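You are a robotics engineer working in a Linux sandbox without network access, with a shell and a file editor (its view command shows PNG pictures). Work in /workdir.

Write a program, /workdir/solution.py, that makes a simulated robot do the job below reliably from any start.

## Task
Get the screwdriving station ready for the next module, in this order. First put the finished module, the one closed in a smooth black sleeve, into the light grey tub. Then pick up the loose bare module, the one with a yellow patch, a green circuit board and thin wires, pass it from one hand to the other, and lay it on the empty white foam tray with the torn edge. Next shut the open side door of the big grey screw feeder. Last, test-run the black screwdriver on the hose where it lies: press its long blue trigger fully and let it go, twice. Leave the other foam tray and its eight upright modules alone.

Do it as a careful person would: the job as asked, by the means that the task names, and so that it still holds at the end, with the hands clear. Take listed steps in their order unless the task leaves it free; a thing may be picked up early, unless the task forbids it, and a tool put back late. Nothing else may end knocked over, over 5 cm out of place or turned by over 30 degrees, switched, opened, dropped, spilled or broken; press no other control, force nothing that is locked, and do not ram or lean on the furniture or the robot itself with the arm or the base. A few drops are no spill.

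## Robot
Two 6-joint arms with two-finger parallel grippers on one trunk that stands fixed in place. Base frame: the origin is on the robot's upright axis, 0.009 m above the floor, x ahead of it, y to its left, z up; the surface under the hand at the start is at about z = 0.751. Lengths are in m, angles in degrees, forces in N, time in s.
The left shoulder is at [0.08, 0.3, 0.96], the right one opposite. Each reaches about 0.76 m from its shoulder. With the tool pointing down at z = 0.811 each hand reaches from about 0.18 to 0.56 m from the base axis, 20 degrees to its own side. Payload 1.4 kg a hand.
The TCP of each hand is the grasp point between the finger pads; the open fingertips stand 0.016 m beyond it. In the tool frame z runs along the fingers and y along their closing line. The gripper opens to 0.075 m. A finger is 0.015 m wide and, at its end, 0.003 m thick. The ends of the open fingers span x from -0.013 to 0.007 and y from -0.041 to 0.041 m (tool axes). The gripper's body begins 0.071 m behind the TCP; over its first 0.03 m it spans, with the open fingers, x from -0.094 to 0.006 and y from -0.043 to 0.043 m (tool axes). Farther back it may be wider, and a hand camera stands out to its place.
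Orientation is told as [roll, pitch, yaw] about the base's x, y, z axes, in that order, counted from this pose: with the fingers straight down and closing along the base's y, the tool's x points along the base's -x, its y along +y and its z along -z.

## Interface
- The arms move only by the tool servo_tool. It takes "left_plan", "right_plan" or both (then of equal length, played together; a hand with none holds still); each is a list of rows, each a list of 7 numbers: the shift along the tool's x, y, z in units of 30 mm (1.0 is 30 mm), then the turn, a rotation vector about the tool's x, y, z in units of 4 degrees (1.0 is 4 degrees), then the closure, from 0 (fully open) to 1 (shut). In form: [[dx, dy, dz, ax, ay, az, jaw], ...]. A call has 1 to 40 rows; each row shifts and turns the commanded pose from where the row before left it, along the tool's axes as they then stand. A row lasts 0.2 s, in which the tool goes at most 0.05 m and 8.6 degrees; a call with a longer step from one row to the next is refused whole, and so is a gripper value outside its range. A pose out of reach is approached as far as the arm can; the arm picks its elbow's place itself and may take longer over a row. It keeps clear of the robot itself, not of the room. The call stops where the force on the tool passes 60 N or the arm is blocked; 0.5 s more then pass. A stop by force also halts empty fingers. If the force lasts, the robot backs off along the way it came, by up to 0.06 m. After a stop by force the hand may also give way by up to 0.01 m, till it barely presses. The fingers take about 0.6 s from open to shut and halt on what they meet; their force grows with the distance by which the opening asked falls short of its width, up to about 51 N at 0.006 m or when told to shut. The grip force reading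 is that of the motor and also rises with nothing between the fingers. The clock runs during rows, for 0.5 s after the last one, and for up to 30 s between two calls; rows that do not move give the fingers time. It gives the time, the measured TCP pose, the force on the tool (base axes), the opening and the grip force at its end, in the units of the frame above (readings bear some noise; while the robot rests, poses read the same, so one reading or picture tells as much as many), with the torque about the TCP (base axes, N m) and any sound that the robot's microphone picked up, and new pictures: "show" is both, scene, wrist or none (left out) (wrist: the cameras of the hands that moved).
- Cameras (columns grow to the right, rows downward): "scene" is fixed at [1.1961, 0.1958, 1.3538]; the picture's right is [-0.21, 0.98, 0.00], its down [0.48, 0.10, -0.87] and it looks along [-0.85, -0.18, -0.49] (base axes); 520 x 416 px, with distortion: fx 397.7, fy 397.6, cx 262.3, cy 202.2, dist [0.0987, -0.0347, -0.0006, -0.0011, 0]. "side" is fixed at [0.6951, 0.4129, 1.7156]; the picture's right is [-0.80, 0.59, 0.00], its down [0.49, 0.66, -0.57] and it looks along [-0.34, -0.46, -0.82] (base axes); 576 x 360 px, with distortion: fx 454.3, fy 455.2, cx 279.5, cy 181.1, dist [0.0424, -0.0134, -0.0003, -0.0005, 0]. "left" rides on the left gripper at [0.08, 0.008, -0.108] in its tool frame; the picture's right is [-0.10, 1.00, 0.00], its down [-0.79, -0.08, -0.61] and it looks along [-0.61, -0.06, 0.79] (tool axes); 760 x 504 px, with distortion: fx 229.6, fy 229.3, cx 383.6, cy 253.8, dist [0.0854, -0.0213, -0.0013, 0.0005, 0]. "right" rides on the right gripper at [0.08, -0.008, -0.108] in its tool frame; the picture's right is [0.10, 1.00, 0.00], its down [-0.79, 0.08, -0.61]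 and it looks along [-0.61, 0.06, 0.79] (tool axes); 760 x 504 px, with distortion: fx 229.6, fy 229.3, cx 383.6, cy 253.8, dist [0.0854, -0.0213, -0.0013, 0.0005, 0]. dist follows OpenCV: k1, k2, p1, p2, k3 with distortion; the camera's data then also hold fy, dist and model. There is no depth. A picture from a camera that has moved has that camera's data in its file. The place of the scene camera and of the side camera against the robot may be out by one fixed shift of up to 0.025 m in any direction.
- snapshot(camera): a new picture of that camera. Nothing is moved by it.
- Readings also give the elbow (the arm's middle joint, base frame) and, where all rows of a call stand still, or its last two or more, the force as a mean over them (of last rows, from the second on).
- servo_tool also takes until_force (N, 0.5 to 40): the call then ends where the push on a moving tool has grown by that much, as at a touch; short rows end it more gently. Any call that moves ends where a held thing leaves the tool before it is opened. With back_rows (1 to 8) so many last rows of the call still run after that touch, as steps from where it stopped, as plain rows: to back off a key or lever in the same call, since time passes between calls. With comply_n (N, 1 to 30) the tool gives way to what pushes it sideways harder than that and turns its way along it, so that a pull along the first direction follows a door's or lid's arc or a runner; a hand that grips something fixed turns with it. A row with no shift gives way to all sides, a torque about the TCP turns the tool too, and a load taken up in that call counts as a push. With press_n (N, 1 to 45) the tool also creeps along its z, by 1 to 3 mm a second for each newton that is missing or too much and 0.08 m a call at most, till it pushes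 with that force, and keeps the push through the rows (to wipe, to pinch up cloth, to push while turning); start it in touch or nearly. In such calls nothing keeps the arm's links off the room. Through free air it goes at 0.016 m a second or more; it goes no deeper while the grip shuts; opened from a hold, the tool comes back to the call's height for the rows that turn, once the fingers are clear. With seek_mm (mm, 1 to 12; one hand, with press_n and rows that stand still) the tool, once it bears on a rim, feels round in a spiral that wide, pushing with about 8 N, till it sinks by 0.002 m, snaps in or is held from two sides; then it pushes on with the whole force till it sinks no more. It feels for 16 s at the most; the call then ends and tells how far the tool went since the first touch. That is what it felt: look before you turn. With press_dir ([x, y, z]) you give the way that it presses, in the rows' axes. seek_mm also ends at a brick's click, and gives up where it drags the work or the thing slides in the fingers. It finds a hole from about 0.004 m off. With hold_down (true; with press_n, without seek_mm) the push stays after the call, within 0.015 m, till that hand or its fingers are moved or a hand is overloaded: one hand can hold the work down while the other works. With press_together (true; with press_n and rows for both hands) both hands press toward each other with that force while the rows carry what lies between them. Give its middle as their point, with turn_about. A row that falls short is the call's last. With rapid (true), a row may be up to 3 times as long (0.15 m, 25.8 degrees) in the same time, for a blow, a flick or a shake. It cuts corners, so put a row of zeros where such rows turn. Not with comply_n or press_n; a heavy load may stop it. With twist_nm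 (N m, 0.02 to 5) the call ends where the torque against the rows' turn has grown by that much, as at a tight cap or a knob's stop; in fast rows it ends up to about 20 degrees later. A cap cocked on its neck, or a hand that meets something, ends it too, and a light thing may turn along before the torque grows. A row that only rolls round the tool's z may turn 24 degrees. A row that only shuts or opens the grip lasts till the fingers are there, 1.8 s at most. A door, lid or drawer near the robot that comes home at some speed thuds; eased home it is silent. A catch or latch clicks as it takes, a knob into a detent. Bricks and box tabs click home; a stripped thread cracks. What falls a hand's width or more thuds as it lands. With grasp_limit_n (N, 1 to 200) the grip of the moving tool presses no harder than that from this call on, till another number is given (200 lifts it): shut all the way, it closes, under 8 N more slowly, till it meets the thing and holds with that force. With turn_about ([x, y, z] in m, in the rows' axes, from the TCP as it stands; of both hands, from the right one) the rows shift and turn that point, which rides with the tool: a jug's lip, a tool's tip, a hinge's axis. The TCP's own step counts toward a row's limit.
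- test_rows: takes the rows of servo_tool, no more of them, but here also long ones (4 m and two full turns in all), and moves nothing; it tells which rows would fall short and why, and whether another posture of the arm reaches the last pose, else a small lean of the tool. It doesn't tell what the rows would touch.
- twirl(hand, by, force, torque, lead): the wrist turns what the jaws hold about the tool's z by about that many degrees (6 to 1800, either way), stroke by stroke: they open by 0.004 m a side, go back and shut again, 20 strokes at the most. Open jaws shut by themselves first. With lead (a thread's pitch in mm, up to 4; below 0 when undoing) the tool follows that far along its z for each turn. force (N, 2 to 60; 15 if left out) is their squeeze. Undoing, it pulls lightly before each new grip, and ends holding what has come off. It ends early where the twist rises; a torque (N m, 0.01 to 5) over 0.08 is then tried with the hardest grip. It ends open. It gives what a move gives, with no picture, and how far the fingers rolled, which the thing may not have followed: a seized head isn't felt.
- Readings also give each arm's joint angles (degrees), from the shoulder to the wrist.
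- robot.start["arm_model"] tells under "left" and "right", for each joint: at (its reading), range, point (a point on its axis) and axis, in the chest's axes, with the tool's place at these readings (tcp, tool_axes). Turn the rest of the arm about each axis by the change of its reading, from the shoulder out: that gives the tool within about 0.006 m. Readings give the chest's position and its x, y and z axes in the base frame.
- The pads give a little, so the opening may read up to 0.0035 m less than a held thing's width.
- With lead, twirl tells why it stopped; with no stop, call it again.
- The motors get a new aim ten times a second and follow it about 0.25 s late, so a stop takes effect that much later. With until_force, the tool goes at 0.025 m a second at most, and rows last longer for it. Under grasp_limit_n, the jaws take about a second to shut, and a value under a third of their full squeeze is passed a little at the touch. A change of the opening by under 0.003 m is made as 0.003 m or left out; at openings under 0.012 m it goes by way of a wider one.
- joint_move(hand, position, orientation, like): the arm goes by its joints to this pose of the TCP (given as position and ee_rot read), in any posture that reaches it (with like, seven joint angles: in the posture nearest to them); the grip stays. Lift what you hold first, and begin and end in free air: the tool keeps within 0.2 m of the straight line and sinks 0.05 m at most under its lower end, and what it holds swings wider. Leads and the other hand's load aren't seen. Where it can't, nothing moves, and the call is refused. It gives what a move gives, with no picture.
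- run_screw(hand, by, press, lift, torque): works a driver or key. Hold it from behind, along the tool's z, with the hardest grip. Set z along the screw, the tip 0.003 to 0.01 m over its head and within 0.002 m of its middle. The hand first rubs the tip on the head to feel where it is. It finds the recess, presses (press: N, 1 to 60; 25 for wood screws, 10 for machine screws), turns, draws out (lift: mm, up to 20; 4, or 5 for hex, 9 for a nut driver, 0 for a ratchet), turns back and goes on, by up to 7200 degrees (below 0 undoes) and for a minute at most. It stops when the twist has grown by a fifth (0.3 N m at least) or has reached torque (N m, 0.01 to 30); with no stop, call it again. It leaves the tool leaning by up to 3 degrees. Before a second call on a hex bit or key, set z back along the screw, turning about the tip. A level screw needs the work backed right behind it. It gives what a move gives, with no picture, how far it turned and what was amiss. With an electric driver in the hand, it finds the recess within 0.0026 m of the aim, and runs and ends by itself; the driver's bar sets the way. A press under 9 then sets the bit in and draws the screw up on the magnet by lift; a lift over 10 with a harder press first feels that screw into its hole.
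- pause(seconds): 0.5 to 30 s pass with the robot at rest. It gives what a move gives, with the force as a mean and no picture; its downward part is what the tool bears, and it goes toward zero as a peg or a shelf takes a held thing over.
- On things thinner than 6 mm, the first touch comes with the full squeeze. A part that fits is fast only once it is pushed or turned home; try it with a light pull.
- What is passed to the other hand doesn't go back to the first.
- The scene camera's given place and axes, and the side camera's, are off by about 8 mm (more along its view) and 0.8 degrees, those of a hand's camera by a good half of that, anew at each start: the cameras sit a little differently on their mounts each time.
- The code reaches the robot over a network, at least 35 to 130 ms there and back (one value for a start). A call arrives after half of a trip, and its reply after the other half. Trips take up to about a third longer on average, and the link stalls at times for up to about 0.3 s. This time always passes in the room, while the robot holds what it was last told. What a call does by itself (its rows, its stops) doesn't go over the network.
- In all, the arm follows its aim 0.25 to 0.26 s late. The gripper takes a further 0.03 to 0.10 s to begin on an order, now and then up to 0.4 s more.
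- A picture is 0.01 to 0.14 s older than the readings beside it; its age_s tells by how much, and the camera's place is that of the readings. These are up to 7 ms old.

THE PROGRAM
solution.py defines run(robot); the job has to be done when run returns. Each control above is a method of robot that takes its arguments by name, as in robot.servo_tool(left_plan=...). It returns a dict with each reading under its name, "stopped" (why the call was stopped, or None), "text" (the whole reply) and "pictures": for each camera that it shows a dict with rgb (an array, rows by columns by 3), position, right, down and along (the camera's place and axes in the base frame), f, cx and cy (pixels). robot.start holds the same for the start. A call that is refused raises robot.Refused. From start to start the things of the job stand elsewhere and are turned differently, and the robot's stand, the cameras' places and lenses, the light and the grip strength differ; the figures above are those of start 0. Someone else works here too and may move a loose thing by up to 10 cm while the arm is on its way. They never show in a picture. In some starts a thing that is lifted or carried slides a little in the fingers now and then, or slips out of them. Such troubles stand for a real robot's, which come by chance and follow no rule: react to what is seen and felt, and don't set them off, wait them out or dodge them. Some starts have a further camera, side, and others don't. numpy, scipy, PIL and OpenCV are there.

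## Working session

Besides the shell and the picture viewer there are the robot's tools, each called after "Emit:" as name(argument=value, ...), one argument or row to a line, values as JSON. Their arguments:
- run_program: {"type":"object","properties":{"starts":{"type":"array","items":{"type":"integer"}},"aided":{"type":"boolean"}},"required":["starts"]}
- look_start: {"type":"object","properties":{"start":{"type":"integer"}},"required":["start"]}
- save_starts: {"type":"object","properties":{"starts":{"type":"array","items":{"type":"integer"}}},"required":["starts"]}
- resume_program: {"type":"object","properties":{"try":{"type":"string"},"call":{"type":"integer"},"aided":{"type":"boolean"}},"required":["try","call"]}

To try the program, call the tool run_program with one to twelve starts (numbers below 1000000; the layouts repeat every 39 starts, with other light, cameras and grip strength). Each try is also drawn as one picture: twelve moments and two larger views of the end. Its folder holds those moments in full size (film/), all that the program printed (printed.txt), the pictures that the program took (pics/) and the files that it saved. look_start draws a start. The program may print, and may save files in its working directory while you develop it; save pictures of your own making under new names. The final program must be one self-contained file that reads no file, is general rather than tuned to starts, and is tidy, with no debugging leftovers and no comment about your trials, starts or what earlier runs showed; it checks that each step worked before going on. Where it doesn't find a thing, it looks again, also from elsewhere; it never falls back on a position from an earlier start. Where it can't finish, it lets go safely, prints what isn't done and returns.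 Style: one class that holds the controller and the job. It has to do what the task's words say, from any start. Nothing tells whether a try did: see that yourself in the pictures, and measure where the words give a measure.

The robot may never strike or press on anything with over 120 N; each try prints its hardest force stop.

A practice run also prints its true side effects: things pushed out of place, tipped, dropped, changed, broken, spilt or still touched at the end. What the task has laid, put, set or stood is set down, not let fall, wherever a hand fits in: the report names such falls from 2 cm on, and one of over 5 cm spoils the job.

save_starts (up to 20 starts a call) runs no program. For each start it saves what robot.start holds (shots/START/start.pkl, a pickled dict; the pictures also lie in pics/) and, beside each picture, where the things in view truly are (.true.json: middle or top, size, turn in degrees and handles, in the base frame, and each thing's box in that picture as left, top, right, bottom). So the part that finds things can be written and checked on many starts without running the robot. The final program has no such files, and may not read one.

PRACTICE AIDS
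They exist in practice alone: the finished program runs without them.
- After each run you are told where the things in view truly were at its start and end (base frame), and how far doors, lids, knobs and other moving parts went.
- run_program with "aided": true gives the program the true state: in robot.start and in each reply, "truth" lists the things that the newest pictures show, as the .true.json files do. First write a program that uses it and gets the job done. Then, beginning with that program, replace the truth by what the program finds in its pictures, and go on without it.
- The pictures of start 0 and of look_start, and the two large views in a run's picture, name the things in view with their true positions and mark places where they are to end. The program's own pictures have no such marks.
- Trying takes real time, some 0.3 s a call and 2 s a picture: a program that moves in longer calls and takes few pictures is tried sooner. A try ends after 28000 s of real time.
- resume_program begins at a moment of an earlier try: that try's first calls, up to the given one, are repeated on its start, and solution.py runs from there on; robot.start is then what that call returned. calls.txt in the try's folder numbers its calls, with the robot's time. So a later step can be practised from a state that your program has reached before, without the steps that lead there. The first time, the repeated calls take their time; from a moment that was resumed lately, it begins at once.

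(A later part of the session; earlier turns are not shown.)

```bash
cd /workdir/dev; cat p2_arm.py
```

```text
class Station:
    """The controller of both arms and the job."""

    def __init__(self, robot):
        self.robot = robot
        self.reading = robot.start
        self.random = np.random.default_rng(0)
        self.arms = {hand: self.read_arm_model(hand) for hand in SIDE}
        self.bench = 0.76
        self.views = []
        self.matches = {}
        self.things = {}
        self.moved_at = dict.fromkeys(SHAPES, 0)
        self.clutter = []
        self.solids = {"trunk": [(frame((0.03, 0, 0.84)), np.array([0.125, 0.42, 0.04])),
                                 (frame((0, 0, 1.2)), np.array([0.04, 0.04, 0.5]))]}
        self.sounds = []
        self.done = []

    def trace(self, *words): pass

    # ---------------------------------------------------------------- kinematics

    def read_arm_model(self, hand):
        """One arm's link lengths and joint ranges, with room for its calibration and state."""
        model = self.robot.start["arm_model"][hand]
        base, shoulder, _, elbow, wrist, swivel, _ = np.array(model["point"])
        angles, axis = np.radians(model["at"]), np.array(model["axis"][5])
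        centre = swivel - axis * ((swivel - wrist) @ axis)
        forearm = wrist - elbow
        low, high = np.radians(np.delete(model["range"], 2, 0)).T
        crook = angles[1] + angles[3] - np.arctan2(norm(forearm[:2]), forearm[2])
        low[2] = crook
        margin = np.radians([2, 2, 12, 2, 12, 2])
        picture = self.robot.start["pictures"][hand]
        axes = np.array([picture[key] for key in ("right", "down", "along")]).T
        camera = frame(picture["position"], Rotation.from_matrix(axes).as_matrix())
        return SimpleNamespace(
            base=self.robot.start["chest position"] + np.r_[base[:2], shoulder[2]],
            links=(norm((shoulder - base)[:2]), norm(elbow - shoulder), norm(forearm),
                   norm(centre - wrist)),
            crook=crook, grip=np.array(model["tool_axes"]) @ (model["tcp"] - centre),
            low=low + margin, high=high - margin, mount=inverse(self.read_pose(hand)) @ camera,
            errors=np.zeros(24), stand=np.eye(4), rest_error=np.eye(4), fingertips=None,
            slack=np.zeros(6), sent=self.read_pose(hand), in_step=False, opening=FULL_OPENING)

    def read_pose(self, hand):
        axes = Rotation.from_euler("xyz", self.reading[f"{hand}_ee_rot"], degrees=True)
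        return frame(self.reading[f"{hand}_position"], axes.as_matrix() @ FINGERS_DOWN)

    def read_joints(self, hand):
        angles = np.delete(self.reading[f"{hand}_joint angles"], 2)
        return np.radians(angles) + self.arms[hand].slack

    def links(self, hand, joints):
        """Poses of upper arm, forearm, wrist and tool at these joint angles."""
        arm, side = self.arms[hand], SIDE[hand]
        q = np.moveaxis(joints, -1, 0)
        root = frame(arm.base, turn(2, -side * q[0]))
        upper = root @ frame((arm.links[0], 0, 0), turn(1, q[1]))
        fore = upper @ frame(UP * arm.links[1], turn(1, q[2] - arm.crook))
        wrist = fore @ frame(UP * arm.links[2], turn(1, q[3] + arm.crook))
        swivel = turn(0, side * (np.pi / 2 - q[4])) @ turn(2, -side * q[5])
        return upper, fore, wrist, wrist @ frame(UP * arm.links[3], swivel) @ frame(arm.grip)

    def joint_error(self, hand, joints, errors=None):
        """True minus read joint angles: fixed offsets and the sag under the arm's weight."""
        errors = self.arms[hand].errors if errors is None else errors
        q = np.moveaxis(joints, -1, 0)
        pitch = q[1] + q[2] + q[3]
        wrist = np.sin(pitch) * np.sin(q[4])
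        elbow = 0.7 * np.sin(q[1] + q[2] - self.arms[hand].crook) + 0.3 * wrist
        shoulder = 0.55 * np.sin(q[1]) + 0.45 * elbow
        loads = [0 * pitch, shoulder, elbow, wrist, -np.cos(pitch) * np.cos(q[4]), 0 * pitch]
        return errors[:6] + errors[6:12] * np.stack(loads, -1)

    def joints(self, hand):
        """The true joint angles now."""
        joints = self.read_joints(hand)
        return joints + self.joint_error(hand, joints)

    def tool(self, hand, joints=None):
        """The true pose of the tool, now or at the given true joint angles."""
        joints = self.joints(hand) if joints is None else joints
        return self.arms[hand].stand @ self.links(hand, joints)[3] @ self.arms[hand].rest_error

    def solve(self, hand, poses):
        """True joint angles for true tool poses, and which of the poses are in reach."""
        arm, side = self.arms[hand], SIDE[hand]
        offset, upper, fore, last = arm.links
        wrist = inverse(arm.stand) @ poses @ inverse(arm.rest_error) @ frame(-arm.grip)
        place = wrist[..., :3, 3] - arm.base
        axes = turn(2, -bearing(place)) @ wrist[..., :3, :3]
        pitch = np.arctan2(axes[..., 0, 2], axes[..., 2, 2]) % (2 * np.pi)
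        swivel = -np.arcsin(np.clip(axes[..., 1, 2], -1, 1))
        roll = np.arctan2(axes[..., 1, 0], axes[..., 1, 1])
        out = norm(place[..., :2]) - offset - last * np.sin(pitch)
        up = place[..., 2] - last * np.cos(pitch)
        cosine = (out ** 2 + up ** 2 - upper ** 2 - fore ** 2) / (2 * upper * fore)
        bend = np.arccos(np.clip(cosine, -1, 1))
        lift = np.arctan2(out, up) - np.arctan2(fore * np.sin(bend), upper + fore * np.cos(bend))
        joints = np.stack([-side * bearing(place), lift, bend + arm.crook,
                           pitch - lift - bend - arm.crook, np.pi / 2 - side * swivel,
                           -side * roll], -1)
        read = joints - self.joint_error(hand, joints)
        inside = (np.minimum(joints, read) > arm.low) & (np.maximum(joints, read) < arm.high)
        return joints, inside.all(-1)

    # ---------------------------------------------------------------- clearance

    def balls(self, hand, joints, opening):
        """The arm as balls: centres, radii and parts (0 fingertip, 1 hand, 2 wrist, 3 arm)."""
        tip = [(2, 1.5, 11.5, 4.5), (-3, 1.5, 11, 4.5), (1, 4, 1, 6), (-12, 4, 0, 6),
               (-1, 7, -12, 8), (-22, 7, -13, 8)]
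        root = [(-4, 12, -29, 12), (-34, 12, -29, 12)]
        root += [(x, 14, -53, 16) for x in (-7, -32, -57, -81)]
        body = [(x, y, -73, 17) for x in (-8, -44, -82) for y in (-30, 0, 30)]
        body += [(-44, 0, z, 32) for z in (-110, -145, -180)]
        body += [(-85, 0, -95, 16), (15, 0, -113, 8), (45, 0, -113, 8),
                 (85, 8 * SIDE[hand], -114, 16)]
        fingers = [(x, side * (y + 500 * opening), z, r) for x, y, z, r in tip + root
                   for side in (-1, 1)]
        groups = [[(0, 0, z, 48) for z in (0, 66, 132, 198, 264)],
                  [(-45 + z / 7, 0, z, 42) for z in (20, 70, 120, 170, 215)],
                  [(0, 0, 0, 43), (-52, 0, 74, 38), (-80, 0, 74, 39), (-72, 0, 40, 37)],
                  fingers + body]
        groups = [np.array(group) / 1000 for group in groups]
        centres = np.concatenate([moved(self.arms[hand].stand @ link, group[:, :3])
                                  for link, group in zip(self.links(hand, joints), groups)], -2)
        counts = [10, 4, 2 * len(tip), 2 * len(root) + len(body)]
        return centres, np.vstack(groups)[:, 3], np.repeat([3, 2, 0, 1], counts)

    def clearance(self, hand, joints, opening=None, touch=(), other=None):
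        """The least gap between the arm and all else, for each row of joint angles.

        The fingertips may meet the solids named in touch. The other arm is taken as it stands,
        or as other gives it (joints and opening), or is left out if other is False.
        """
        opening = self.width(hand) if opening is None else opening
        centres, radii, parts = self.balls(hand, np.atleast_2d(joints), opening)
        gaps = {"bench": centres[..., 2] - self.bench}
        for name, boxes in self.solids.items():
            outside = [abs((centres - pose[:3, 3]) @ pose[:3, :3]) - half for pose, half in boxes]
            gaps[name] = np.min([norm(np.maximum(by, 0)) + np.minimum(by.max(-1), 0)
                                 for by in outside], 0)
        gaps["trunk"][:, parts == 3] = 1
        gaps["self"] = norm(centres[:, :, None] - centres[:, None, :8]).min(-1) - 0.045
        gaps["self"][:, (parts > 1) | (radii > 0.03)] = 1
        if other is not False:
            state = other or (self.joints(OTHER[hand]), self.width(OTHER[hand]))
            theirs, their_radii, _ = self.balls(OTHER[hand], *state)
            square = (centres ** 2).sum(-1)[..., None] + (theirs ** 2).sum(-1)
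            apart = np.sqrt(np.maximum(square - 2 * centres @ theirs.T, 0))
            gaps["hand"] = (apart - their_radii).min(-1)
        for name in set(touch) & set(gaps):
            gaps[name][:, parts == 0] = 1
        return (np.min(list(gaps.values()), 0) - radii).min(-1)

    # ---------------------------------------------------------------- motion

    def width(self, hand):
        return max(self.reading[f"{hand}_width"], 0.0)

    def send(self, hand, poses, **options):
        """Commands poses in the motors' terms, one a row. Tells whether all rows ran."""
        arm, rows = self.arms[hand], []
        for pose in poses:
            step = to_vector(inverse(arm.sent) @ pose)
            count = int(max(norm(step[:3]) / 0.048, norm(step[3:]) / 0.145)) + 1
            stops = arm.sent @ from_vector(np.linspace(0, 1, count + 1)[:, None] * step)
            for step in to_vector(inverse(stops[:-1]) @ stops[1:]):
                rows.append(np.r_[step[:3] / 0.03, np.degrees(step[3:]) / 4,
                                  1 - arm.opening / FULL_OPENING].tolist())
            arm.sent = pose
        for first in range(0, len(rows), 40):
            before, plan = self.read_joints(hand), {f"{hand}_plan": rows[first:first + 40]}
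            self.reading = self.robot.servo_tool(**plan, **options)
            self.sounds += [line for line in self.reading["text"].splitlines() if "sound" in line]
            arm.slack = np.clip(arm.slack + before - self.read_joints(hand), -BACKLASH, BACKLASH)
            if self.reading["stopped"] or "out of reach" in self.reading["text"]:
                arm.sent, arm.in_step = self.read_pose(hand), False
                return False
        return True

    def get_in_step(self, hand):
        """Rows are relative to the commanded pose, so after a stop that is set anew."""
        arm, pose = self.arms[hand], self.read_pose(hand)
        if arm.in_step:
            return
        try:
            self.reading = self.robot.joint_move(
                hand=hand, position=list(self.reading[f"{hand}_position"]),
                orientation=list(self.reading[f"{hand}_ee_rot"]),
                like=list(self.reading[f"{hand}_joint angles"]))
        except self.robot.Refused:
            return
        arm.sent, arm.in_step = pose, True

    def pace(self, hand, corners, speed):
        """Rows along a path of joint angles that start and end gently."""
        path = np.vstack([np.linspace(a, b, 12)[1:] for a, b in zip(corners, corners[1:])])
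        path = np.vstack([corners[0], path])
        poses = self.tool(hand, path)
        steps = to_vector(inverse(poses[:-1]) @ poses[1:])
        swing = min(0.12, 0.9 * speed)
        cost = np.max([norm(steps[:, :3]) / (0.2 * speed), norm(steps[:, 3:]) / swing,
                       abs(np.diff(path, axis=0)).max(1) / 0.16], 0)
        clock = np.r_[0, np.cumsum(cost + 1e-6)]
        count = int(np.ceil(clock[-1] + 2))
        shares = np.minimum(np.minimum(np.arange(count) + 1, count - np.arange(count)), 3)
        times = np.cumsum(shares) / shares.sum() * clock[-1]
        return np.stack([np.interp(times, clock, column) for column in path.T], -1)

    def follow(self, hand, corners, speed=0.2, **options):
        """Goes from here along a path of true joint angles, leading them by their friction."""
        arm = self.arms[hand]
        rows = self.pace(hand, [self.joints(hand), *corners], speed)
        motion = np.diff(np.vstack([self.joints(hand), rows]), axis=0)
        heading = motion / (abs(motion).max(1, keepdims=True) + 1e-9)
        aims = rows + JOINT_FRICTION * np.tanh(8 * heading) - self.joint_error(hand, rows)
        poses = self.links(hand, np.clip(aims, arm.low - 0.02, arm.high + 0.02))[3]
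        return self.send(hand, poses, **options)

    def settle(self, hand, goal, tolerance=0.0015):
        """Creeps onto a pose that the soft joints have stopped short of."""
        for _ in range(5):
            lack = goal[:3, 3] - self.tool(hand)[:3, 3]
            if not tolerance < norm(lack) < 0.015:
                break
            if not self.send(hand, [frame(0.8 * lack) @ self.arms[hand].sent] * 2):
                break

    def line(self, hand, start, goal):
        """Joint angles along the straight line between two poses, or None if out of reach."""
        change = to_vector(inverse(start) @ goal)
        count = int(max(norm(change[:3]) / 0.012, norm(change[3:]) / 0.08)) + 2
        poses = start @ from_vector(np.linspace(0, 1, count)[1:, None] * change)
        joints, reached = self.solve(hand, poses)
        smooth = len(joints) < 2 or abs(np.diff(joints, axis=0)).max() < 0.4
        return joints if reached[-1] and reached[1:].all() and smooth else None

    def route(self, hand, goal):
        """A clear path of joint angles from here to the goal's, or None."""
        start = self.joints(hand)
        ends = np.minimum(self.clearance(hand, [start, goal]) - 0.003, 0.025)

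        def is_clear(corners):
            path = np.vstack([np.linspace(a, b, int(abs(b - a).max() / 0.035) + 2)
                              for a, b in zip([start, *corners], corners)])
            need = np.minimum(ends[0] + 0.04 * abs(path - start).max(1),
                              ends[1] + 0.04 * abs(path - goal).max(1)).clip(None, 0.025)
            return all((self.clearance(hand, path[rows]) >= need[rows]).all()
                       for rows in (slice(2, None, 5), slice(None)) if len(path[rows]))

        for corners in (self.line(hand, self.tool(hand), self.tool(hand, goal)), [goal]):
            if corners is not None and is_clear(list(corners)):
                return list(corners)
        arm = self.arms[hand]
        for spread in np.repeat([0.1, 0.2, 0.35, 0.5], 60):
            shares = np.sort(self.random.random((self.random.integers(1, 3), 1)), 0)
            vias = start + shares * (goal - start) + self.random.normal(0, spread, (len(shares), 6))
            vias[:, 1] -= spread
            corners = [*np.clip(vias, arm.low + 0.1, arm.high - 0.1), goal]
            if is_clear(corners):
                return corners
        return None

    def go(self, hand, goal, speed=0.2):
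        """Takes the tool to a pose by a clear path. Tells whether it got there."""
        joints, reached = self.solve(hand, goal)
        if self.clearance(hand, self.joints(hand))[0] > 0.015:
            self.get_in_step(hand)
        path = self.route(hand, joints) if reached else None
        return path is not None and self.follow(hand, path, speed)

    def slide(self, hand, goal, speed=0.06, **options):
        """Takes the tool straight to a pose that was checked beforehand."""
        path = self.line(hand, self.tool(hand), goal)
        if path is None:
            path = [self.solve(hand, goal)[0]]
        return self.follow(hand, path, speed, **options)

    def hold_still(self, hand, rows, **options):
        self.send(hand, [self.arms[hand].sent] * rows, **options)

    def set_fingers(self, hand, opening, force=20):
        self.arms[hand].opening = float(np.clip(opening, 0, FULL_OPENING))
        self.hold_still(hand, 3, grasp_limit_n=force)

    def home(self, hand):
        return frame((0.29, 0.3 * SIDE[hand], self.bench + 0.21), aim(0, 0))
```

```bash
cd /workdir/dev; cat p3_cal.py p4_see.py
```

```text
    # ---------------------------------------------------------------- pictures and calibration

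    def take_view(self, hand):
        """A picture of the hand's camera, with masks of what isn't robot and of the bare mat."""
        picture = self.robot.snapshot(camera=hand)["pictures"][hand]
        view = SimpleNamespace(
            hand=hand, rgb=np.asarray(picture["rgb"])[..., :3], joints=self.read_joints(hand),
            width=self.width(hand), focal=np.array([picture["f"], picture.get("fy", picture["f"])]),
            centre=np.array([picture["cx"], picture["cy"]]),
            dist=np.array(picture.get("dist", np.zeros(5)), float), evidence=None)
        view.pose = self.camera_poses(hand, view.joints, self.arms[hand].errors)
        height, width = view.rgb.shape[:2]
        coarse = np.dstack(np.meshgrid(np.arange(1.5, width, 4), np.arange(1.5, height, 4)))
        directions = rays(view, coarse) @ view.pose[:3, :3].T
        free = np.ones(len(directions), bool)
        for which in SIDE:
            centres, radii, _ = self.balls(which, self.joints(which), self.width(which))
            offsets, radii = centres - view.pose[:3, 3], radii + 0.006
            ahead = norm(offsets) > radii + 0.01
            limit = np.sqrt(norm(offsets[ahead]) ** 2 - radii[ahead] ** 2)
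            free &= (directions @ offsets[ahead].T < limit).all(1)
        free = free.reshape(coarse.shape[:2]).astype(np.uint8)
        view.free = cv2.resize(cv2.morphologyEx(free, cv2.MORPH_OPEN, np.ones((3, 3))),
                               (width, height), interpolation=cv2.INTER_NEAREST)
        red, green, blue = cv2.split(cv2.GaussianBlur(view.rgb.astype(np.float32), (0, 0), 1.5))
        view.mat = view.free & (green > 1.17 * red) & (green > 0.97 * blue) & (green > 22)
        self.views.append(view)
        return view

    def stand(self, hand, errors):
        """How the arm's base truly stands against its given place."""
        base = self.arms[hand].base
        return frame(base) @ from_vector(errors[18:]) @ frame(-base)

    def camera_poses(self, hand, joints, errors):
        tool = self.links(hand, joints + self.joint_error(hand, joints, errors))[3]
        return self.stand(hand, errors) @ tool @ self.arms[hand].mount @ from_vector(errors[12:18])

    def from_above(self, view, image, height=0.0):
        """A view's picture, or one derived from it, laid on the grid at a height over the bench."""
        level = np.full(GRID.shape[:2], self.bench + height)
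        return sample(image, project(view, np.dstack([GRID, level])))

    def map_texture(self, view):
        """Lays the mat's mottling, as one view shows it, on the grid."""
        shade = cv2.GaussianBlur(view.rgb @ np.float32([0, 1, 0.3]), (0, 0), 0.8)
        inner = cv2.erode(view.mat, np.ones((7, 7))).astype(np.float32)
        shade, inner = cv2.split(self.from_above(view, np.dstack([np.log(shade + 5), inner])))
        steep = norm(GRID - view.pose[:2, 3]) < 2.6 * (view.pose[2, 3] - self.bench)
        view.covered = (inner > 0.99) & steep
        mask = view.covered.astype(np.float32)
        grain = masked_blur(shade, mask, 1) - masked_blur(shade, mask, 4)
        view.texture = mask * grain / np.sqrt(masked_blur(grain ** 2, mask, 4) + 0.008 ** 2)
        view.mapped_from = inverse(view.pose) @ frame(UP * self.bench)

    @staticmethod
    def match_textures(first, second, reach):
        """Rays of two views that meet on the same spot of the mat, or None."""
        half = 14
        rim = half + reach
        shared = cv2.blur((first.covered & second.covered).astype(np.float32), (2 * half,) * 2)
        stride = int(np.clip(np.sqrt((shared > 0.75).sum() / 90), 7, 20))
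        pairs = []
        for v, u in np.argwhere(shared[rim:-rim:stride, rim:-rim:stride] > 0.75) * stride + rim:
            patch = first.texture[v - half:v + half + 1, u - half:u + half + 1]
            window = second.texture[v - rim:v + rim + 1, u - rim:u + rim + 1]
            best, place = peak(cv2.matchTemplate(window, patch, cv2.TM_CCORR_NORMED))
            if best > 0.38 and place is not None:
                pairs.append([(u, v), (u, v) + place - reach])
        if len(pairs) < 9:
            return None
        pairs = np.array(pairs)
        _, agreed = cv2.findHomography(pairs[:, 0], pairs[:, 1], cv2.RANSAC, 1.0)
        if agreed is None or agreed.sum() < max(9, 0.3 * len(pairs)):
            return None
        spots = np.pad(GRID[0, 0] + PITCH * pairs[agreed[:, 0] > 0], ((0, 0), (0, 0), (0, 1)))
        return moved(first.mapped_from, spots[:, 0]), moved(second.mapped_from, spots[:, 1])

    def link_view(self, index, reach, count):
        """Matches a view with those of each hand that overlap it most."""
        view = self.views[index]
        overlap = [(view.covered[::4, ::4] & other.covered[::4, ::4]).sum() for other in self.views]
        for hand in SIDE:
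            others = [k for k in np.argsort(overlap)[::-1]
                      if k != index and self.views[k].hand == hand]
            for other in others[:count]:
                if (other, index) not in self.matches:
                    match = self.match_textures(view, self.views[other], reach)
                    if match:
                        self.matches[index, other] = match

    def find_fingertips(self, hand):
        """Where the open fingertips lie in the hand's pictures: the edges that all share."""
        views = [view for view in self.views if view.hand == hand]
        edges = []
        for view in views:
            shade = np.log(cv2.GaussianBlur(view.rgb.astype(np.float32), (0, 0), 0.8) + 10)
            slope = cv2.Sobel(shade, -1, 1, 0) ** 2 + cv2.Sobel(shade, -1, 0, 1) ** 2
            edges.append(np.sqrt(slope.sum(2)))
        edges = np.sqrt(np.percentile(edges, 35, axis=0)).astype(np.float32)
        own = SimpleNamespace(**{**vars(views[0]), "pose": self.arms[hand].mount})
        outline = np.vstack([np.linspace(a, b, int(norm(b - a) / 0.0008) + 1)
                             for a, b in zip(FINGER_OUTLINE, FINGER_OUTLINE[1:])])
        shifts = np.stack(combinations(np.arange(-30, 31), np.arange(-30, 31))[::-1], -1)
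        tips, pixels = [], []
        for side in (-1, 1):
            mirror, pad = np.array([1, side, 1]), np.array([0, own.width / 2, 0])
            along = sample(edges, shifts[:, None] + project(own, (outline + pad) * mirror))
            _, place = peak(along.mean(1).reshape(61, 61))
            if place is None:
                return
            tips.append((FINGERTIP + pad) * mirror)
            pixels.append(project(own, tips[-1]) + place - 30)
        self.arms[hand].fingertips = np.array(tips), rays(own, pixels)

    def arm_misfit(self, hand, views, errors):
        """How far an arm's views, readings and fingertips are from what its errors would give."""
        arm, joints = self.arms[hand], np.array([view.joints for view in views])
        model = self.camera_poses(hand, joints, errors)
        poses = np.array([view.pose for view in views])
        twist = Rotation.from_matrix(poses[:, :3, :3] @ np.swapaxes(model[:, :3, :3], 1, 2))
        to_camera = inverse(arm.mount @ from_vector(errors[12:18]))
        drift = (model @ to_camera - self.links(hand, joints)[3])[:, :3, 3].mean(0)
        misfit = [np.c_[poses[:, :3, 3] - model[:, :3, 3], twist.as_rotvec()].ravel(), 0.4 * drift]
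        if arm.fingertips:
            tips = moved(to_camera, arm.fingertips[0])
            misfit.append((tips / norm(tips)[:, None] - arm.fingertips[1]).ravel())
        return np.concatenate(misfit)

    def mat_spots(self, view, view_rays):
        """Where rays meet the mat, and how that changes with the view's pose and the height."""
        ray = view_rays @ view.pose[:3, :3].T
        ray = ray * (self.bench - view.pose[2, 3]) / ray[:, 2:]
        shift = np.zeros((len(ray), 2, 3))
        shift[:, :, :2], shift[:, :, 2] = np.eye(2), -ray[:, :2] / ray[:, 2:]
        slopes = np.concatenate([shift, np.cross(ray[:, None], shift)], 2)
        return view.pose[:2, 3] + ray[:, :2], slopes, -shift[:, :, 2:]

    def adjust(self, slack, rounds):
        """Fits the views' poses, both arms' errors and the bench's height to all matches."""
        count = 6 * len(self.views)
        usual = np.radians([0] * 7 + [0.7, 0.2, 0.7, 0.4] + [0] * 11 + [-1, 0])
        spread = np.r_[np.radians([0.7, 1, 1, 3.5, 3, 3, 0.1, 0.5, 0.5, 0.5, 0.4, 0.1]),
                       np.repeat([0.004, 0.008, 0.012, 0.008], 3)]
        for step in range(rounds):
            terms = [([count + 48], np.ones((1, 1)), np.array([self.bench - 0.76]), 0.02)]
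            for (i, j), (first, second) in self.matches.items():
                spot_i, slope_i, lift_i = self.mat_spots(self.views[i], first)
                spot_j, slope_j, lift_j = self.mat_spots(self.views[j], second)
                miss = spot_i - spot_j
                doubt = 0.0015 * np.hypot(1, norm(miss) / max(slack * 0.6 ** step, 0.001))
                slopes = np.concatenate([slope_i, -slope_j, lift_i - lift_j], 2).reshape(-1, 13)
                columns = np.r_[6 * i:6 * i + 6, 6 * j:6 * j + 6, count + 48]
                terms.append((columns, slopes, miss.ravel(), np.repeat(doubt, 2)))
            for number, (hand, arm) in enumerate(self.arms.items()):
                own = np.arange(24) + count + 24 * number
                terms.append((own, np.eye(24), arm.errors - usual, spread))
                indices = [k for k, view in enumerate(self.views) if view.hand == hand]
                views = [self.views[k] for k in indices]
                misfit = self.arm_misfit(hand, views, arm.errors)
                slopes = [(self.arm_misfit(hand, views, arm.errors + nudge) - misfit) / 1e-5
                          for nudge in 1e-5 * np.eye(24)]
                doubt = np.full(len(misfit), 0.002)
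                doubt[:6 * len(views)] = np.tile([0.0007] * 3 + [0.002] * 3, len(views))
                columns = np.r_[(6 * np.array(indices)[:, None] + np.arange(6)).ravel(), own]
                slopes = np.c_[np.eye(len(misfit), 6 * len(views)), np.transpose(slopes)]
                terms.append((columns, slopes, misfit, doubt * np.hypot(1, misfit / doubt / 4)))
            normal, pull = np.zeros((count + 49,) * 2), np.zeros(count + 49)
            for columns, slopes, misfit, doubt in terms:
                weighted = slopes.T / doubt ** 2
                normal[np.ix_(columns, columns)] += weighted @ slopes
                pull[columns] -= weighted @ misfit
            change = np.linalg.solve(normal, pull)
            for view, nudge in zip(self.views, from_vector(change[:count].reshape(-1, 6))):
                view.pose = frame(view.pose[:3, 3] + nudge[:3, 3], (nudge @ view.pose)[:3, :3])
            for (hand, arm), nudge in zip(self.arms.items(), change[count:-1].reshape(2, 24)):
                arm.errors = arm.errors + nudge
                arm.stand = self.stand(hand, arm.errors)
            self.bench += change[-1]

    def calibrate(self):
        """Looks over the bench from postures close to the trunk and calibrates on what is seen."""
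        postures = {  # place of the tool (x, y, z), then heading, tilt and roll in degrees
            "right": [(0.29, -0.30, 0.97, 20, 5, 20), (0.31, -0.17, 1.04, 35, 20, -35),
                      (0.30, -0.10, 0.92, 20, 5, 0), (0.34, -0.04, 1.00, 60, 10, 30),
                      (0.36, 0.05, 0.93, 35, 10, 40), (0.30, 0.10, 1.00, 75, 20, -35),
                      (0.31, 0.02, 0.91, 45, 0, -10)],
            "left": [(0.29, 0.30, 0.97, 0, 5, 20), (0.28, 0.40, 1.04, 20, 20, -10),
                     (0.36, 0.28, 0.91, -35, 15, 45), (0.34, 0.20, 1.06, -20, 25, 0),
                     (0.30, 0.14, 0.90, -10, 5, -55), (0.36, 0.08, 1.00, -55, 15, 35),
                     (0.30, 0.00, 1.02, -40, 15, -10)]}
        for hand in SIDE:
            self.get_in_step(hand)
            self.slide(hand, self.home(hand), 0.15)
        for hand, stops in postures.items():
            for stop in stops:
                self.go(hand, frame(stop[:3], aim(*np.radians(stop[3:]))))
                self.take_view(hand)
            self.go(hand, self.home(hand))
            self.find_fingertips(hand)
        for reach in (26, 12, 4):
            self.matches = {}
            for view in self.views:
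                self.map_texture(view)
            for index in range(len(self.views)):
                self.link_view(index, reach, 5)
            self.adjust(reach * PITCH / 2, 8)

    def look(self, hand):
        """Takes a picture, finds its pose on the mat and corrects the arm by it."""
        arm, view = self.arms[hand], self.take_view(hand)
        self.map_texture(view)
        self.link_view(len(self.views) - 1, 6, 3)
        self.adjust(0.004, 4)
        model = self.camera_poses(hand, view.joints, arm.errors)
        camera = arm.mount @ from_vector(arm.errors[12:18])
        arm.rest_error = camera @ inverse(model) @ view.pose @ inverse(camera)
        return view

    # ---------------------------------------------------------------- finding things

    def colour_cast(self, hand):
        """What grey looks like to a hand's camera."""
        pixels = np.vstack([view.rgb[::8, ::8][view.free[::8, ::8] > view.mat[::8, ::8]]
                            for view in self.views if view.hand == hand]).astype(np.float32)
        pixels = pixels[(pixels.min(1) > 30) & (pixels.max(1) < 245)]
        return np.median(pixels / pixels.mean(1, keepdims=True), 0)

    def evidence(self, view):
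        """For each colour, a picture of how much the view speaks for it, from -100 to 100."""
        if view.evidence is None:
            rgb = cv2.GaussianBlur(view.rgb.astype(np.float32), (0, 0), 0.7)
            burnt_out = (rgb.min(2, keepdims=True) / 255) ** 8
            red, green, blue = cv2.split(rgb / self.colour_cast(view.hand) ** (1 - burnt_out) + 6)
            shade, greenness = np.log(red + green + blue), np.log(green / red)
            mat = ((greenness > 0.1) & (green > 0.95 * blue) & (view.free > 0)).astype(np.float32)
            bright = np.clip((shade - surroundings(shade, mat)) / 0.5, -1, 1)
            coolness, warmth = np.log(blue / green), np.log(np.minimum(red, green) / blue)
            solid = 2 - 4.4 * greenness / np.maximum(surroundings(greenness, mat), 0.1)
            solid = np.clip(np.maximum(solid, 20 * coolness), -1, 1)
            gloom = surroundings(shade, view.free.astype(np.float32)) - shade
            colours = {
                "solid": solid, "mat": -solid, "light": 0.6 * solid + 0.4 * bright,
                "dark": 0.7 * solid - 0.3 * bright, "black": (gloom - 0.4) / 0.2,
                "cream": np.min([(warmth - 0.07) / 0.07, solid, 2 * bright + 0.5], 0),
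                "yellow": np.minimum((warmth - 0.5) / 0.3, solid),
                "blue": np.minimum(np.log(blue / red) / 0.15 - 2, 15 * coolness),
                "navy": np.minimum(np.log(blue / red) / 0.1 - 1.8, 15 * coolness)}
            view.evidence = {colour: (100 * np.clip(value, -1, 1) * view.free).astype(np.int8)
                             for colour, value in colours.items()}
        return view.evidence

    def overhead(self, views, colour, height):
        """The views' joint evidence of a colour at a height over the bench, on the grid."""
        total, weights = 0, 0.02
        for view in views:
            both = np.dstack([self.evidence(view)[colour] / 100, view.free]).astype(np.float32)
            value, seen = cv2.split(self.from_above(view, both, height))
            rise = abs(view.pose[2, 3] - self.bench - height) + 0.05
            steep = rise / np.hypot(rise, norm(GRID - view.pose[:2, 3]))
            total, weights = total + steep * value, weights + steep * seen
        return total / weights

    @staticmethod
    def best_views(views, points, count=6):
        """Those of the views that show the points best."""
        worth = np.array([sample(view.free, project(view, points)[None]).mean() ** 2
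                          / norm(points.mean(0) - view.pose[:3, 3]) for view in views])
        return [views[k] for k in np.argsort(-worth)[:count] if worth[k] > 0.1]

    def agreement(self, parts, views, poses):
        """For each pose and part: the evidence summed over what the views show of it, and that
        area. A nearer view counts for more."""
        found, shown = np.zeros((2, len(poses), len(parts)))
        for number, part in enumerate(parts):
            points = moved(poses, part.points)
            areas = part.areas @ np.swapaxes(poses[:, :3, :3], 1, 2)
            for view in views:
                sight = view.pose[:3, 3] - points
                weight = np.maximum((areas * sight).sum(2), 0) / norm(sight) ** 3
                weight *= norm(view.pose[:3, 3] - points.mean((0, 1)))
                pixels = project(view, points)
                values = sample(self.evidence(view)[part.colour].astype(np.int16), pixels)
                found[:, number] += (weight * values).sum(1) / 100
                shown[:, number] += (weight * sample(view.free, pixels)).sum(1)
        return found, shown + 1e-9

    def likeness(self, part, views, pose):
        """How well the views show a part's colour where a pose puts it, from -1 to 1."""
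        return np.divide(*self.agreement([part], views, pose[None])).item()

    def fit(self, parts, views, seeds, spread, rounds=12):
        """The pose near one of the seeds at which the parts agree best with the views, and how
        well. The spread gives the likely shifts along and turns about the base's axes."""
        origins, steps = np.arange(len(seeds)), np.zeros((len(seeds), 6))
        for size in np.geomspace(1, 0.03, rounds):
            picks = np.arange(max(100, 2 * len(origins))) % len(origins)
            nudges = self.random.normal(0, size, (len(picks), 6)) * np.sign(spread)
            nudges[:len(origins)] = 0
            origins, steps = origins[picks], steps[picks] + nudges
            change, poses = from_vector(steps * spread), seeds[origins]
            poses = frame(poses[:, :3, 3] + change[:, :3, 3], (change @ poses)[:, :3, :3])
            found, shown = self.agreement(parts, views, poses)
            score = found.sum(1) / shown.sum(1).max()
            best = np.argsort(0.003 * (steps ** 2).sum(1) - score)[:12]
            origins, steps = origins[best], steps[best]
        return poses[best[0]], score[best[0]]

    def note(self, name, pose):
        """Remembers where a thing is, and that the arms must keep clear of it."""
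        self.things[name] = pose
        self.solids[name] = [block(*box, pose) for box in SHAPES[name].boxes]

    def resting_poses(self, name, spot, face):
        """Poses, at all yaws, of a thing that lies on a face with its mark over a spot."""
        poses = frame(axes=turn(2, np.arange(0, 2 * np.pi, np.pi / 16)) @ face)
        marks = moved(poses, np.array([SHAPES[name].mark[1]]) / 1000)[:, 0]
        poses[:, :2, 3] = spot - marks[:, :2]
        poses[:, 2, 3] = self.bench - moved(poses, corners(name))[..., 2].min(1)
        return poses

    def find(self, name, tumbled=False):
        """Searches the pictures taken since a thing last moved. Tells whether it is there."""
        shape, views = SHAPES[name], self.views[self.moved_at[name]:]
        colour, mark, radius = shape.mark
        if not views:
            return False
        height = mark[2] / 1000 - corners(name)[:, 2].min()
        level, size = self.overhead(views, colour, height), radius / 1000
        response = (cv2.GaussianBlur(level, (0, 0), 0.5 * size / PITCH)
                    - cv2.GaussianBlur(level, (0, 0), 1.5 * size / PITCH))
        if name in self.things:
            response -= 3 * np.maximum(norm(GRID - self.things[name][:2, 3]) - 0.13, 0)
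        peaks = np.argwhere(response == cv2.dilate(response, np.ones((21, 21))))
        peaks = tuple(peaks[np.argsort(-response[tuple(peaks.T)])[:5]].T)
        faces = [np.eye(3)]
        if tumbled:
            faces += [*turn(0, np.radians([90, 180, 270])), turn(1, -np.pi / 2)]
        best = 0.9
        for (spot, strength), face in product(zip(GRID[peaks], response[peaks]), faces):
            if strength + 1 < best:
                break
            seeds = self.resting_poses(name, spot, face)
            near = self.best_views(views, moved(seeds[0], shape.parts[0].points))
            pose, score = self.fit(shape.parts, near, seeds, (size / 3, size / 3, 0, 0, 0, 0.12))
            fits = face[2, 2] < 0.5 or all(self.likeness(part, near, pose) >= part.least
                                           for part in shape.parts)
            alone = 1
            if shape.ring:
                ring = mat_around(pose, self.bench, shape.ring[0] / 1000, shape.ring[1])
                alone = self.likeness(ring, near, pose)
            merit = strength + score + alone - 1
            self.trace("cand", name, spot, round(strength, 2), round(score, 2), round(alone, 2), fits)
            if fits and merit > best:
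                best = merit
                self.note(name, pose)
        return best > 0.9

    def map_clutter(self):
        """Maps all else on the bench: thin things like the hose are low, the others tall."""
        taken = (self.overhead(self.views, "solid", 0.011) > 0.55).astype(np.uint8)
        _, lumps = cv2.connectedComponents(cv2.morphologyEx(taken, cv2.MORPH_OPEN, np.ones((13, 13))))
        known = np.zeros_like(taken)
        for name, pose in self.things.items():
            outline = (moved(pose, corners(name))[:, :2] - GRID[0, 0]) / PITCH
            cv2.fillConvexPoly(known, cv2.convexHull(outline.astype(np.int32)), 1)
        tall = (lumps > 0) & ~np.isin(lumps, lumps[known > 0])
        low = cv2.erode(taken, np.ones((2, 2))) > cv2.dilate(known, np.ones((21, 21)))
        self.clutter = [(cv2.distanceTransform(np.uint8(~cells), cv2.DIST_L2, 5) * PITCH, height)
                        for cells, height in ((low, 0.016), (tall, 0.12))]
```

```bash
cd /workdir/dev; cat mk.sh harness.py fake.py rl.py t1.py; cat ../tab.py
```

```text
#!/bin/bash
# mk.sh experiment.py : builds ../solution.py with harness ; mk.sh : builds final
cd /workdir/dev
cat p?_*.py > sol.py
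if [ -n "$1" ]; then cat sol.py harness.py $1 > ../solution.py; else cp sol.py ../solution.py; fi
python3 -m py_compile ../solution.py


# ======== dev harness
import pickle, time, traceback
def say(*a):
    with np.printoptions(precision=4, suppress=True, linewidth=200):
        print(*a, file=open('say.txt', 'a'))
class Rec:
    def __init__(s, robot):
        s.r = robot; s.start = robot.start; s.Refused = robot.Refused; s.log = []; s.add('start', {}, robot.start)
    def add(s, name, kw, r):
        r = dict(r)
        if r.get('pictures'):
            r['pictures'] = {k: {a: (cv2.imencode('.png', b[:, :, ::-1])[1] if a == 'rgb' else b) for a, b in p.items()} for k, p in r['pictures'].items()}
        st = [f.name for f in traceback.extract_stack()[:-2] if f.name not in ('<module>',)]
        s.log.append((name, r, kw, st[-7:]))
    def __getattr__(s, name):
        def call(**kw):
            try: r = getattr(s.r, name)(**kw)
            except s.Refused as e:
                say('REFUSED', name, e); s.add(name, kw, {'refused': str(e)}); raise
            s.add(name, kw, r); return r
        return call
def run(robot):
    rec = Rec(robot); st = Station(rec); t = time.process_time()
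    try: main(st, rec)
    finally:
        say('cpu', time.process_time() - t)
        pickle.dump(rec.log, open('log.pkl', 'wb'))
        pickle.dump(dict(arms=st.arms, bench=st.bench, things=st.things, solids=st.solids, matches=st.matches, views=[{k: (np.packbits(x) if k in ('free', 'mat') else x) for k, x in vars(v).items() if not (isinstance(x, (np.ndarray, dict)) and k not in ('free', 'mat') and (isinstance(x, dict) or x.size > 1000))} for v in st.views]), open('state.pkl', 'wb'))
from sol import *
import pickle
np.set_printoptions(precision=4,suppress=True,linewidth=200)
class Fake:
    """kinematic stand-in for the robot"""
    Refused=KeyError
    def __init__(s,n):
        s.start=pickle.load(open(f'/workdir/shots/{n}/start.pkl','rb'));s.r=dict(s.start);s.k=Station(s)
        s.T={h:s.k.read_pose(h) for h in SIDE};s.t=0;s.trace=[]
    def upd(s,h):
        q,ok=s.k.solve(h,s.T[h]);s.r=dict(s.r)
        s.r[h+'_position']=s.T[h][:3,3].tolist();s.r[h+'_ee_rot']=Rotation.from_matrix(s.T[h][:3,:3]@FINGERS_DOWN).as_euler('xyz',degrees=True).tolist()
        s.r[h+'_joint angles']=np.insert(np.degrees(q),2,0);s.r['clock']=s.t
    def servo_tool(s,**kw):
        for h in SIDE:
            for r in kw.get(h+'_plan',[]):
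                r=np.array(r);assert norm(r[:3])*.03<=.05 and norm(r[3:6])*4<=8.6,r
                s.T[h]=s.T[h]@from_vector(np.r_[r[:3]*.03,np.radians(r[3:6]*4)]);s.t+=.2;s.upd(h);s.r[h+'_width']=.075*(1-r[6])
        s.t+=.6;return s.r
    def joint_move(s,**kw): return s.r
    def snapshot(s,camera): return s.start
import pickle,glob,sys,os
from sol import *
np.set_printoptions(precision=4,suppress=True,linewidth=200)
def rdir(d): return sorted(glob.glob(f'/workdir/runs/{d}'))[-1] if glob.glob(f'/workdir/runs/{d}') else sorted(glob.glob(f'/workdir/runs/{d}*'))[-1]
def log(d): return pickle.load(open(rdir(d)+'/log.pkl','rb'))
def dec(r):
    r=dict(r)
    if r.get('pictures'): r['pictures']={k:{**p,'rgb':np.ascontiguousarray(cv2.imdecode(p['rgb'],1)[:,:,::-1])} for k,p in r['pictures'].items()}
    return r
def tr(r): return {t['name']:t for t in r.get('truth',[])}
def restore(d):
    """Station with the views of a run; view.truth = newest truth at that time"""
    L=log(d);S=pickle.load(open(rdir(d)+'/state.pkl','rb'))
    st=Station(SimpleNamespace(start=dec(L[0][1]),Refused=KeyError));st.L=L
    st.arms,st.bench,st.things,st.solids,st.matches=S['arms'],S['bench'],S['things'],S['solids'],S['matches']
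    T={};k=0
    for i,(n,r,kw,_) in enumerate(L):
        T.update(tr(r))
        if n=='snapshot' and kw['camera'] in SIDE and k<len(S['views']):
            v=SimpleNamespace(**S['views'][k]);k+=1;v.rgb=dec(r)['pictures'][kw['camera']]['rgb'];H,W=v.rgb.shape[:2]
            for m in('free','mat'): setattr(v,m,np.unpackbits(getattr(v,m))[:H*W].reshape(H,W))
            v.evidence=None;v.truth=dict(T);v.call=i;st.views.append(v)
    st.truth=T
    return st
def mont(ims,cols,name,sc=1,labels=None):
    ims=[cv2.resize(i,None,fx=sc,fy=sc,interpolation=cv2.INTER_CUBIC if sc>1 else cv2.INTER_AREA) for i in ims]
    H=max(i.shape[0] for i in ims);W=max(i.shape[1] for i in ims)
    out=np.zeros((H*((len(ims)+cols-1)//cols),W*cols,3),np.uint8)
    for k,i in enumerate(ims):
        if i.ndim==2: i=np.dstack([i]*3)
        i=np.ascontiguousarray(i)
        if labels is not None: cv2.putText(i,str(labels[k]),(3,14),0,0.45,(255,255,0),1,cv2.LINE_AA)
        out[k//cols*H:k//cols*H+i.shape[0],k%cols*W:k%cols*W+i.shape[1]]=i
    cv2.imwrite('/workdir/v/'+name+'.png',out[:,:,::-1])
def zoom(v,c,half,px=300,up=None):
    """virtual pinhole view aimed at c"""
    z=c-v.pose[:3,3];D=norm(z);z=z/D;x=np.cross(z,UP);x/=norm(x);y=np.cross(z,x)
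    w=SimpleNamespace(pose=frame(v.pose[:3,3],np.c_[x,y,z]),dist=np.zeros(5),focal=np.ones(2)*px/2*D/half,centre=np.ones(2)*(px-1)/2)
    g=np.dstack(np.meshgrid(np.arange(px),np.arange(px)));g=(g-w.centre)/w.focal*D
    w.rgb=cv2.remap(v.rgb,project(v,c+g[...,:1]*x+g[...,1:]*y).astype(np.float32),None,cv2.INTER_CUBIC)
    return w
def drawbox(im,v,pose,lo,hi,col=(255,0,255)):
    P=moved(pose,np.array(list(product(*zip(lo,hi)))))
    for a in range(8):
        for b in (1,2,4):
            if not a&b: cv2.polylines(im,[(project(v,np.linspace(P[a],P[a|b],12))*16).astype(np.int32)],False,col,1,cv2.LINE_AA,4)
def tpose(t): return frame(t['centre'],turn(2,np.radians(t['yaw'])))
def gam(im,g=.6): return ((im/255.)**g*255).astype(np.uint8)
def ortho(V,pose,ax,at,rx,ry,res,tick=.01,g=.6):
    a,b=np.meshgrid(np.arange(rx[0],rx[1],res),np.arange(ry[1],ry[0],-res))
    P=np.zeros(a.shape+(3,));o=[k for k in range(3) if k!=ax];P[...,o[0]]=a;P[...,o[1]]=b;P[...,ax]=at
    P=P@pose[:3,:3].T+pose[:3,3];S=0;W=1e-6
    for v in V:
        p=project(v,P).astype(np.float32);w=cv2.remap(v.free.astype(np.float32),p,None,1)[...,None]
        S=S+w*cv2.remap(v.rgb,p,None,cv2.INTER_CUBIC);W=W+w
    im=gam(S/W,g);ov=im.copy()
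    for x in np.arange(np.ceil(rx[0]/tick),rx[1]/tick):
        u=int((x*tick-rx[0])/res);cv2.line(ov,(u,0),(u,9999),(0,255,255));cv2.putText(im,'%d'%round(x*tick*1000),(u-8,10),0,.35,(255,255,0));cv2.putText(ov,'%d'%round(x*tick*1000),(u-8,10),0,.35,(255,255,0))
    for y in np.arange(np.ceil(ry[0]/tick),ry[1]/tick):
        u=int((ry[1]-y*tick)/res);cv2.line(ov,(0,u),(9999,u),(0,255,255));cv2.putText(im,'%d'%round(y*tick*1000),(0,u),0,.35,(255,255,0));cv2.putText(ov,'%d'%round(y*tick*1000),(0,u),0,.35,(255,255,0))
    return cv2.addWeighted(im,.75,ov,.25,0)
def nearest(st,name,k=5):
    C=[]
    for v in st.views:
        t=v.truth[name];c=np.array(t['centre']);p=project(v,c).astype(int)
        if 40<p[0]<720 and 40<p[1]<480 and v.free[p[1],p[0]]: C.append((norm(c-v.pose[:3,3]),v))
    return [v for _,v in sorted(C,key=lambda a:a[0])[:k]]

NAMES={'sleeved module':'sleeved module','bare module':'electronics module','tub':'pass tub','tray':'torn foam tray','screwdriver':'screwdriver trigger','feeder':'separator door'}
def truepose(T,name):
    t=T[NAMES[name]]
    if name=='screwdriver': return frame(t['centre'],turn(2,np.radians(T['auto-feed screwdriver']['yaw']+180)))@frame((0,0,-.0423))
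    if name=='feeder': return frame(t['pivot'],turn(2,np.radians(T['auto-feed screwdriver']['yaw']+146.8)))@frame((-.157,-.003,-.165))
    P=tpose(t)
    if name=='sleeved module': return P@frame((-.0035,0,0))
    if name!='bare module': P[2,3]=t['foot_top_z'][0]
    return P
def perr(P,Q,name):
    d=to_vector(inverse(Q)@P);a=np.degrees(d[5]);m={'tub':180,'tray':90}.get(name,360)
    return np.r_[d[:3]*1000,(a+m/2)%m-m/2].round(1)
from rl import *
import time
np.set_printoptions(precision=2);ims=[]
for d in sys.argv[1:]:
    st=restore(d);st.views=V=st.views[:14];T={**st.truth,**V[-1].truth};print(d);st.things={}
    for name in SHAPES:
        C=[];st.trace=lambda *a:C.append('%.2f %.2f %.2f%s'%(*a[3:6],'' if a[6] else 'x'))
        t=time.time();ok=st.find(name)
        print('  ',name[:7],ok and perr(st.things[name],truepose(T,name),name),' | '.join(C),'%.1fs'%(time.time()-t))
    st.map_clutter();ims.append(np.uint8(np.dstack([st.clutter[0][0]==0,st.clutter[1][0]==0,st.overhead(V,'solid',.011)>.55])*255)[::-1])
mont(ims,5,'o',.7)
import pickle,json,glob,numpy as np,os
def truth(n):
    T={}
    for f in glob.glob(f'shots/{n}/pics/*.true.json'):
        for t in json.load(open(f))['things']: T[t['name']]=t
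    return T
if __name__=='__main__':
  names=set()
  for n in range(40):
    T=truth(n); names|=set(T)
    s=pickle.load(open(f'shots/{n}/start.pkl','rb'))
    def f(k):
        t=T.get(k)
        return '-' if t is None else '(%.3f %.3f %4d t%d)'%(t['centre'][0],t['centre'][1],t['yaw'],t['tilt'])
    d=T['separator door']; tr=T['screwdriver trigger']
    print(n,'S',f('sleeved module'),'T',f('pass tub'),'E',f('electronics module'),'F',f('torn foam tray'),'z',T['pass tub']['foot_top_z'][0], len(s['pictures']))
  for n in range(40):
    T=truth(n)
    s=pickle.load(open(f'shots/{n}/start.pkl','rb'))
    d=T['separator door']; tr=T['screwdriver trigger']
    print(n,'FD',f('screw feeder'),'door',d['pivot'],d['now'],'SD',f('auto-feed screwdriver'),tr['handles'],s['left_position'],s['right_position'])
  for n in range(40):
    T=truth(n)
    s=pickle.load(open(f'shots/{n}/start.pkl','rb'))
    print(n,[T[k]['size'] for k in ['sleeved module','pass tub','electronics module','torn foam tray','screw feeder','auto-feed screwdriver']], s['pictures']['scene']['position'])
  print(names)
```

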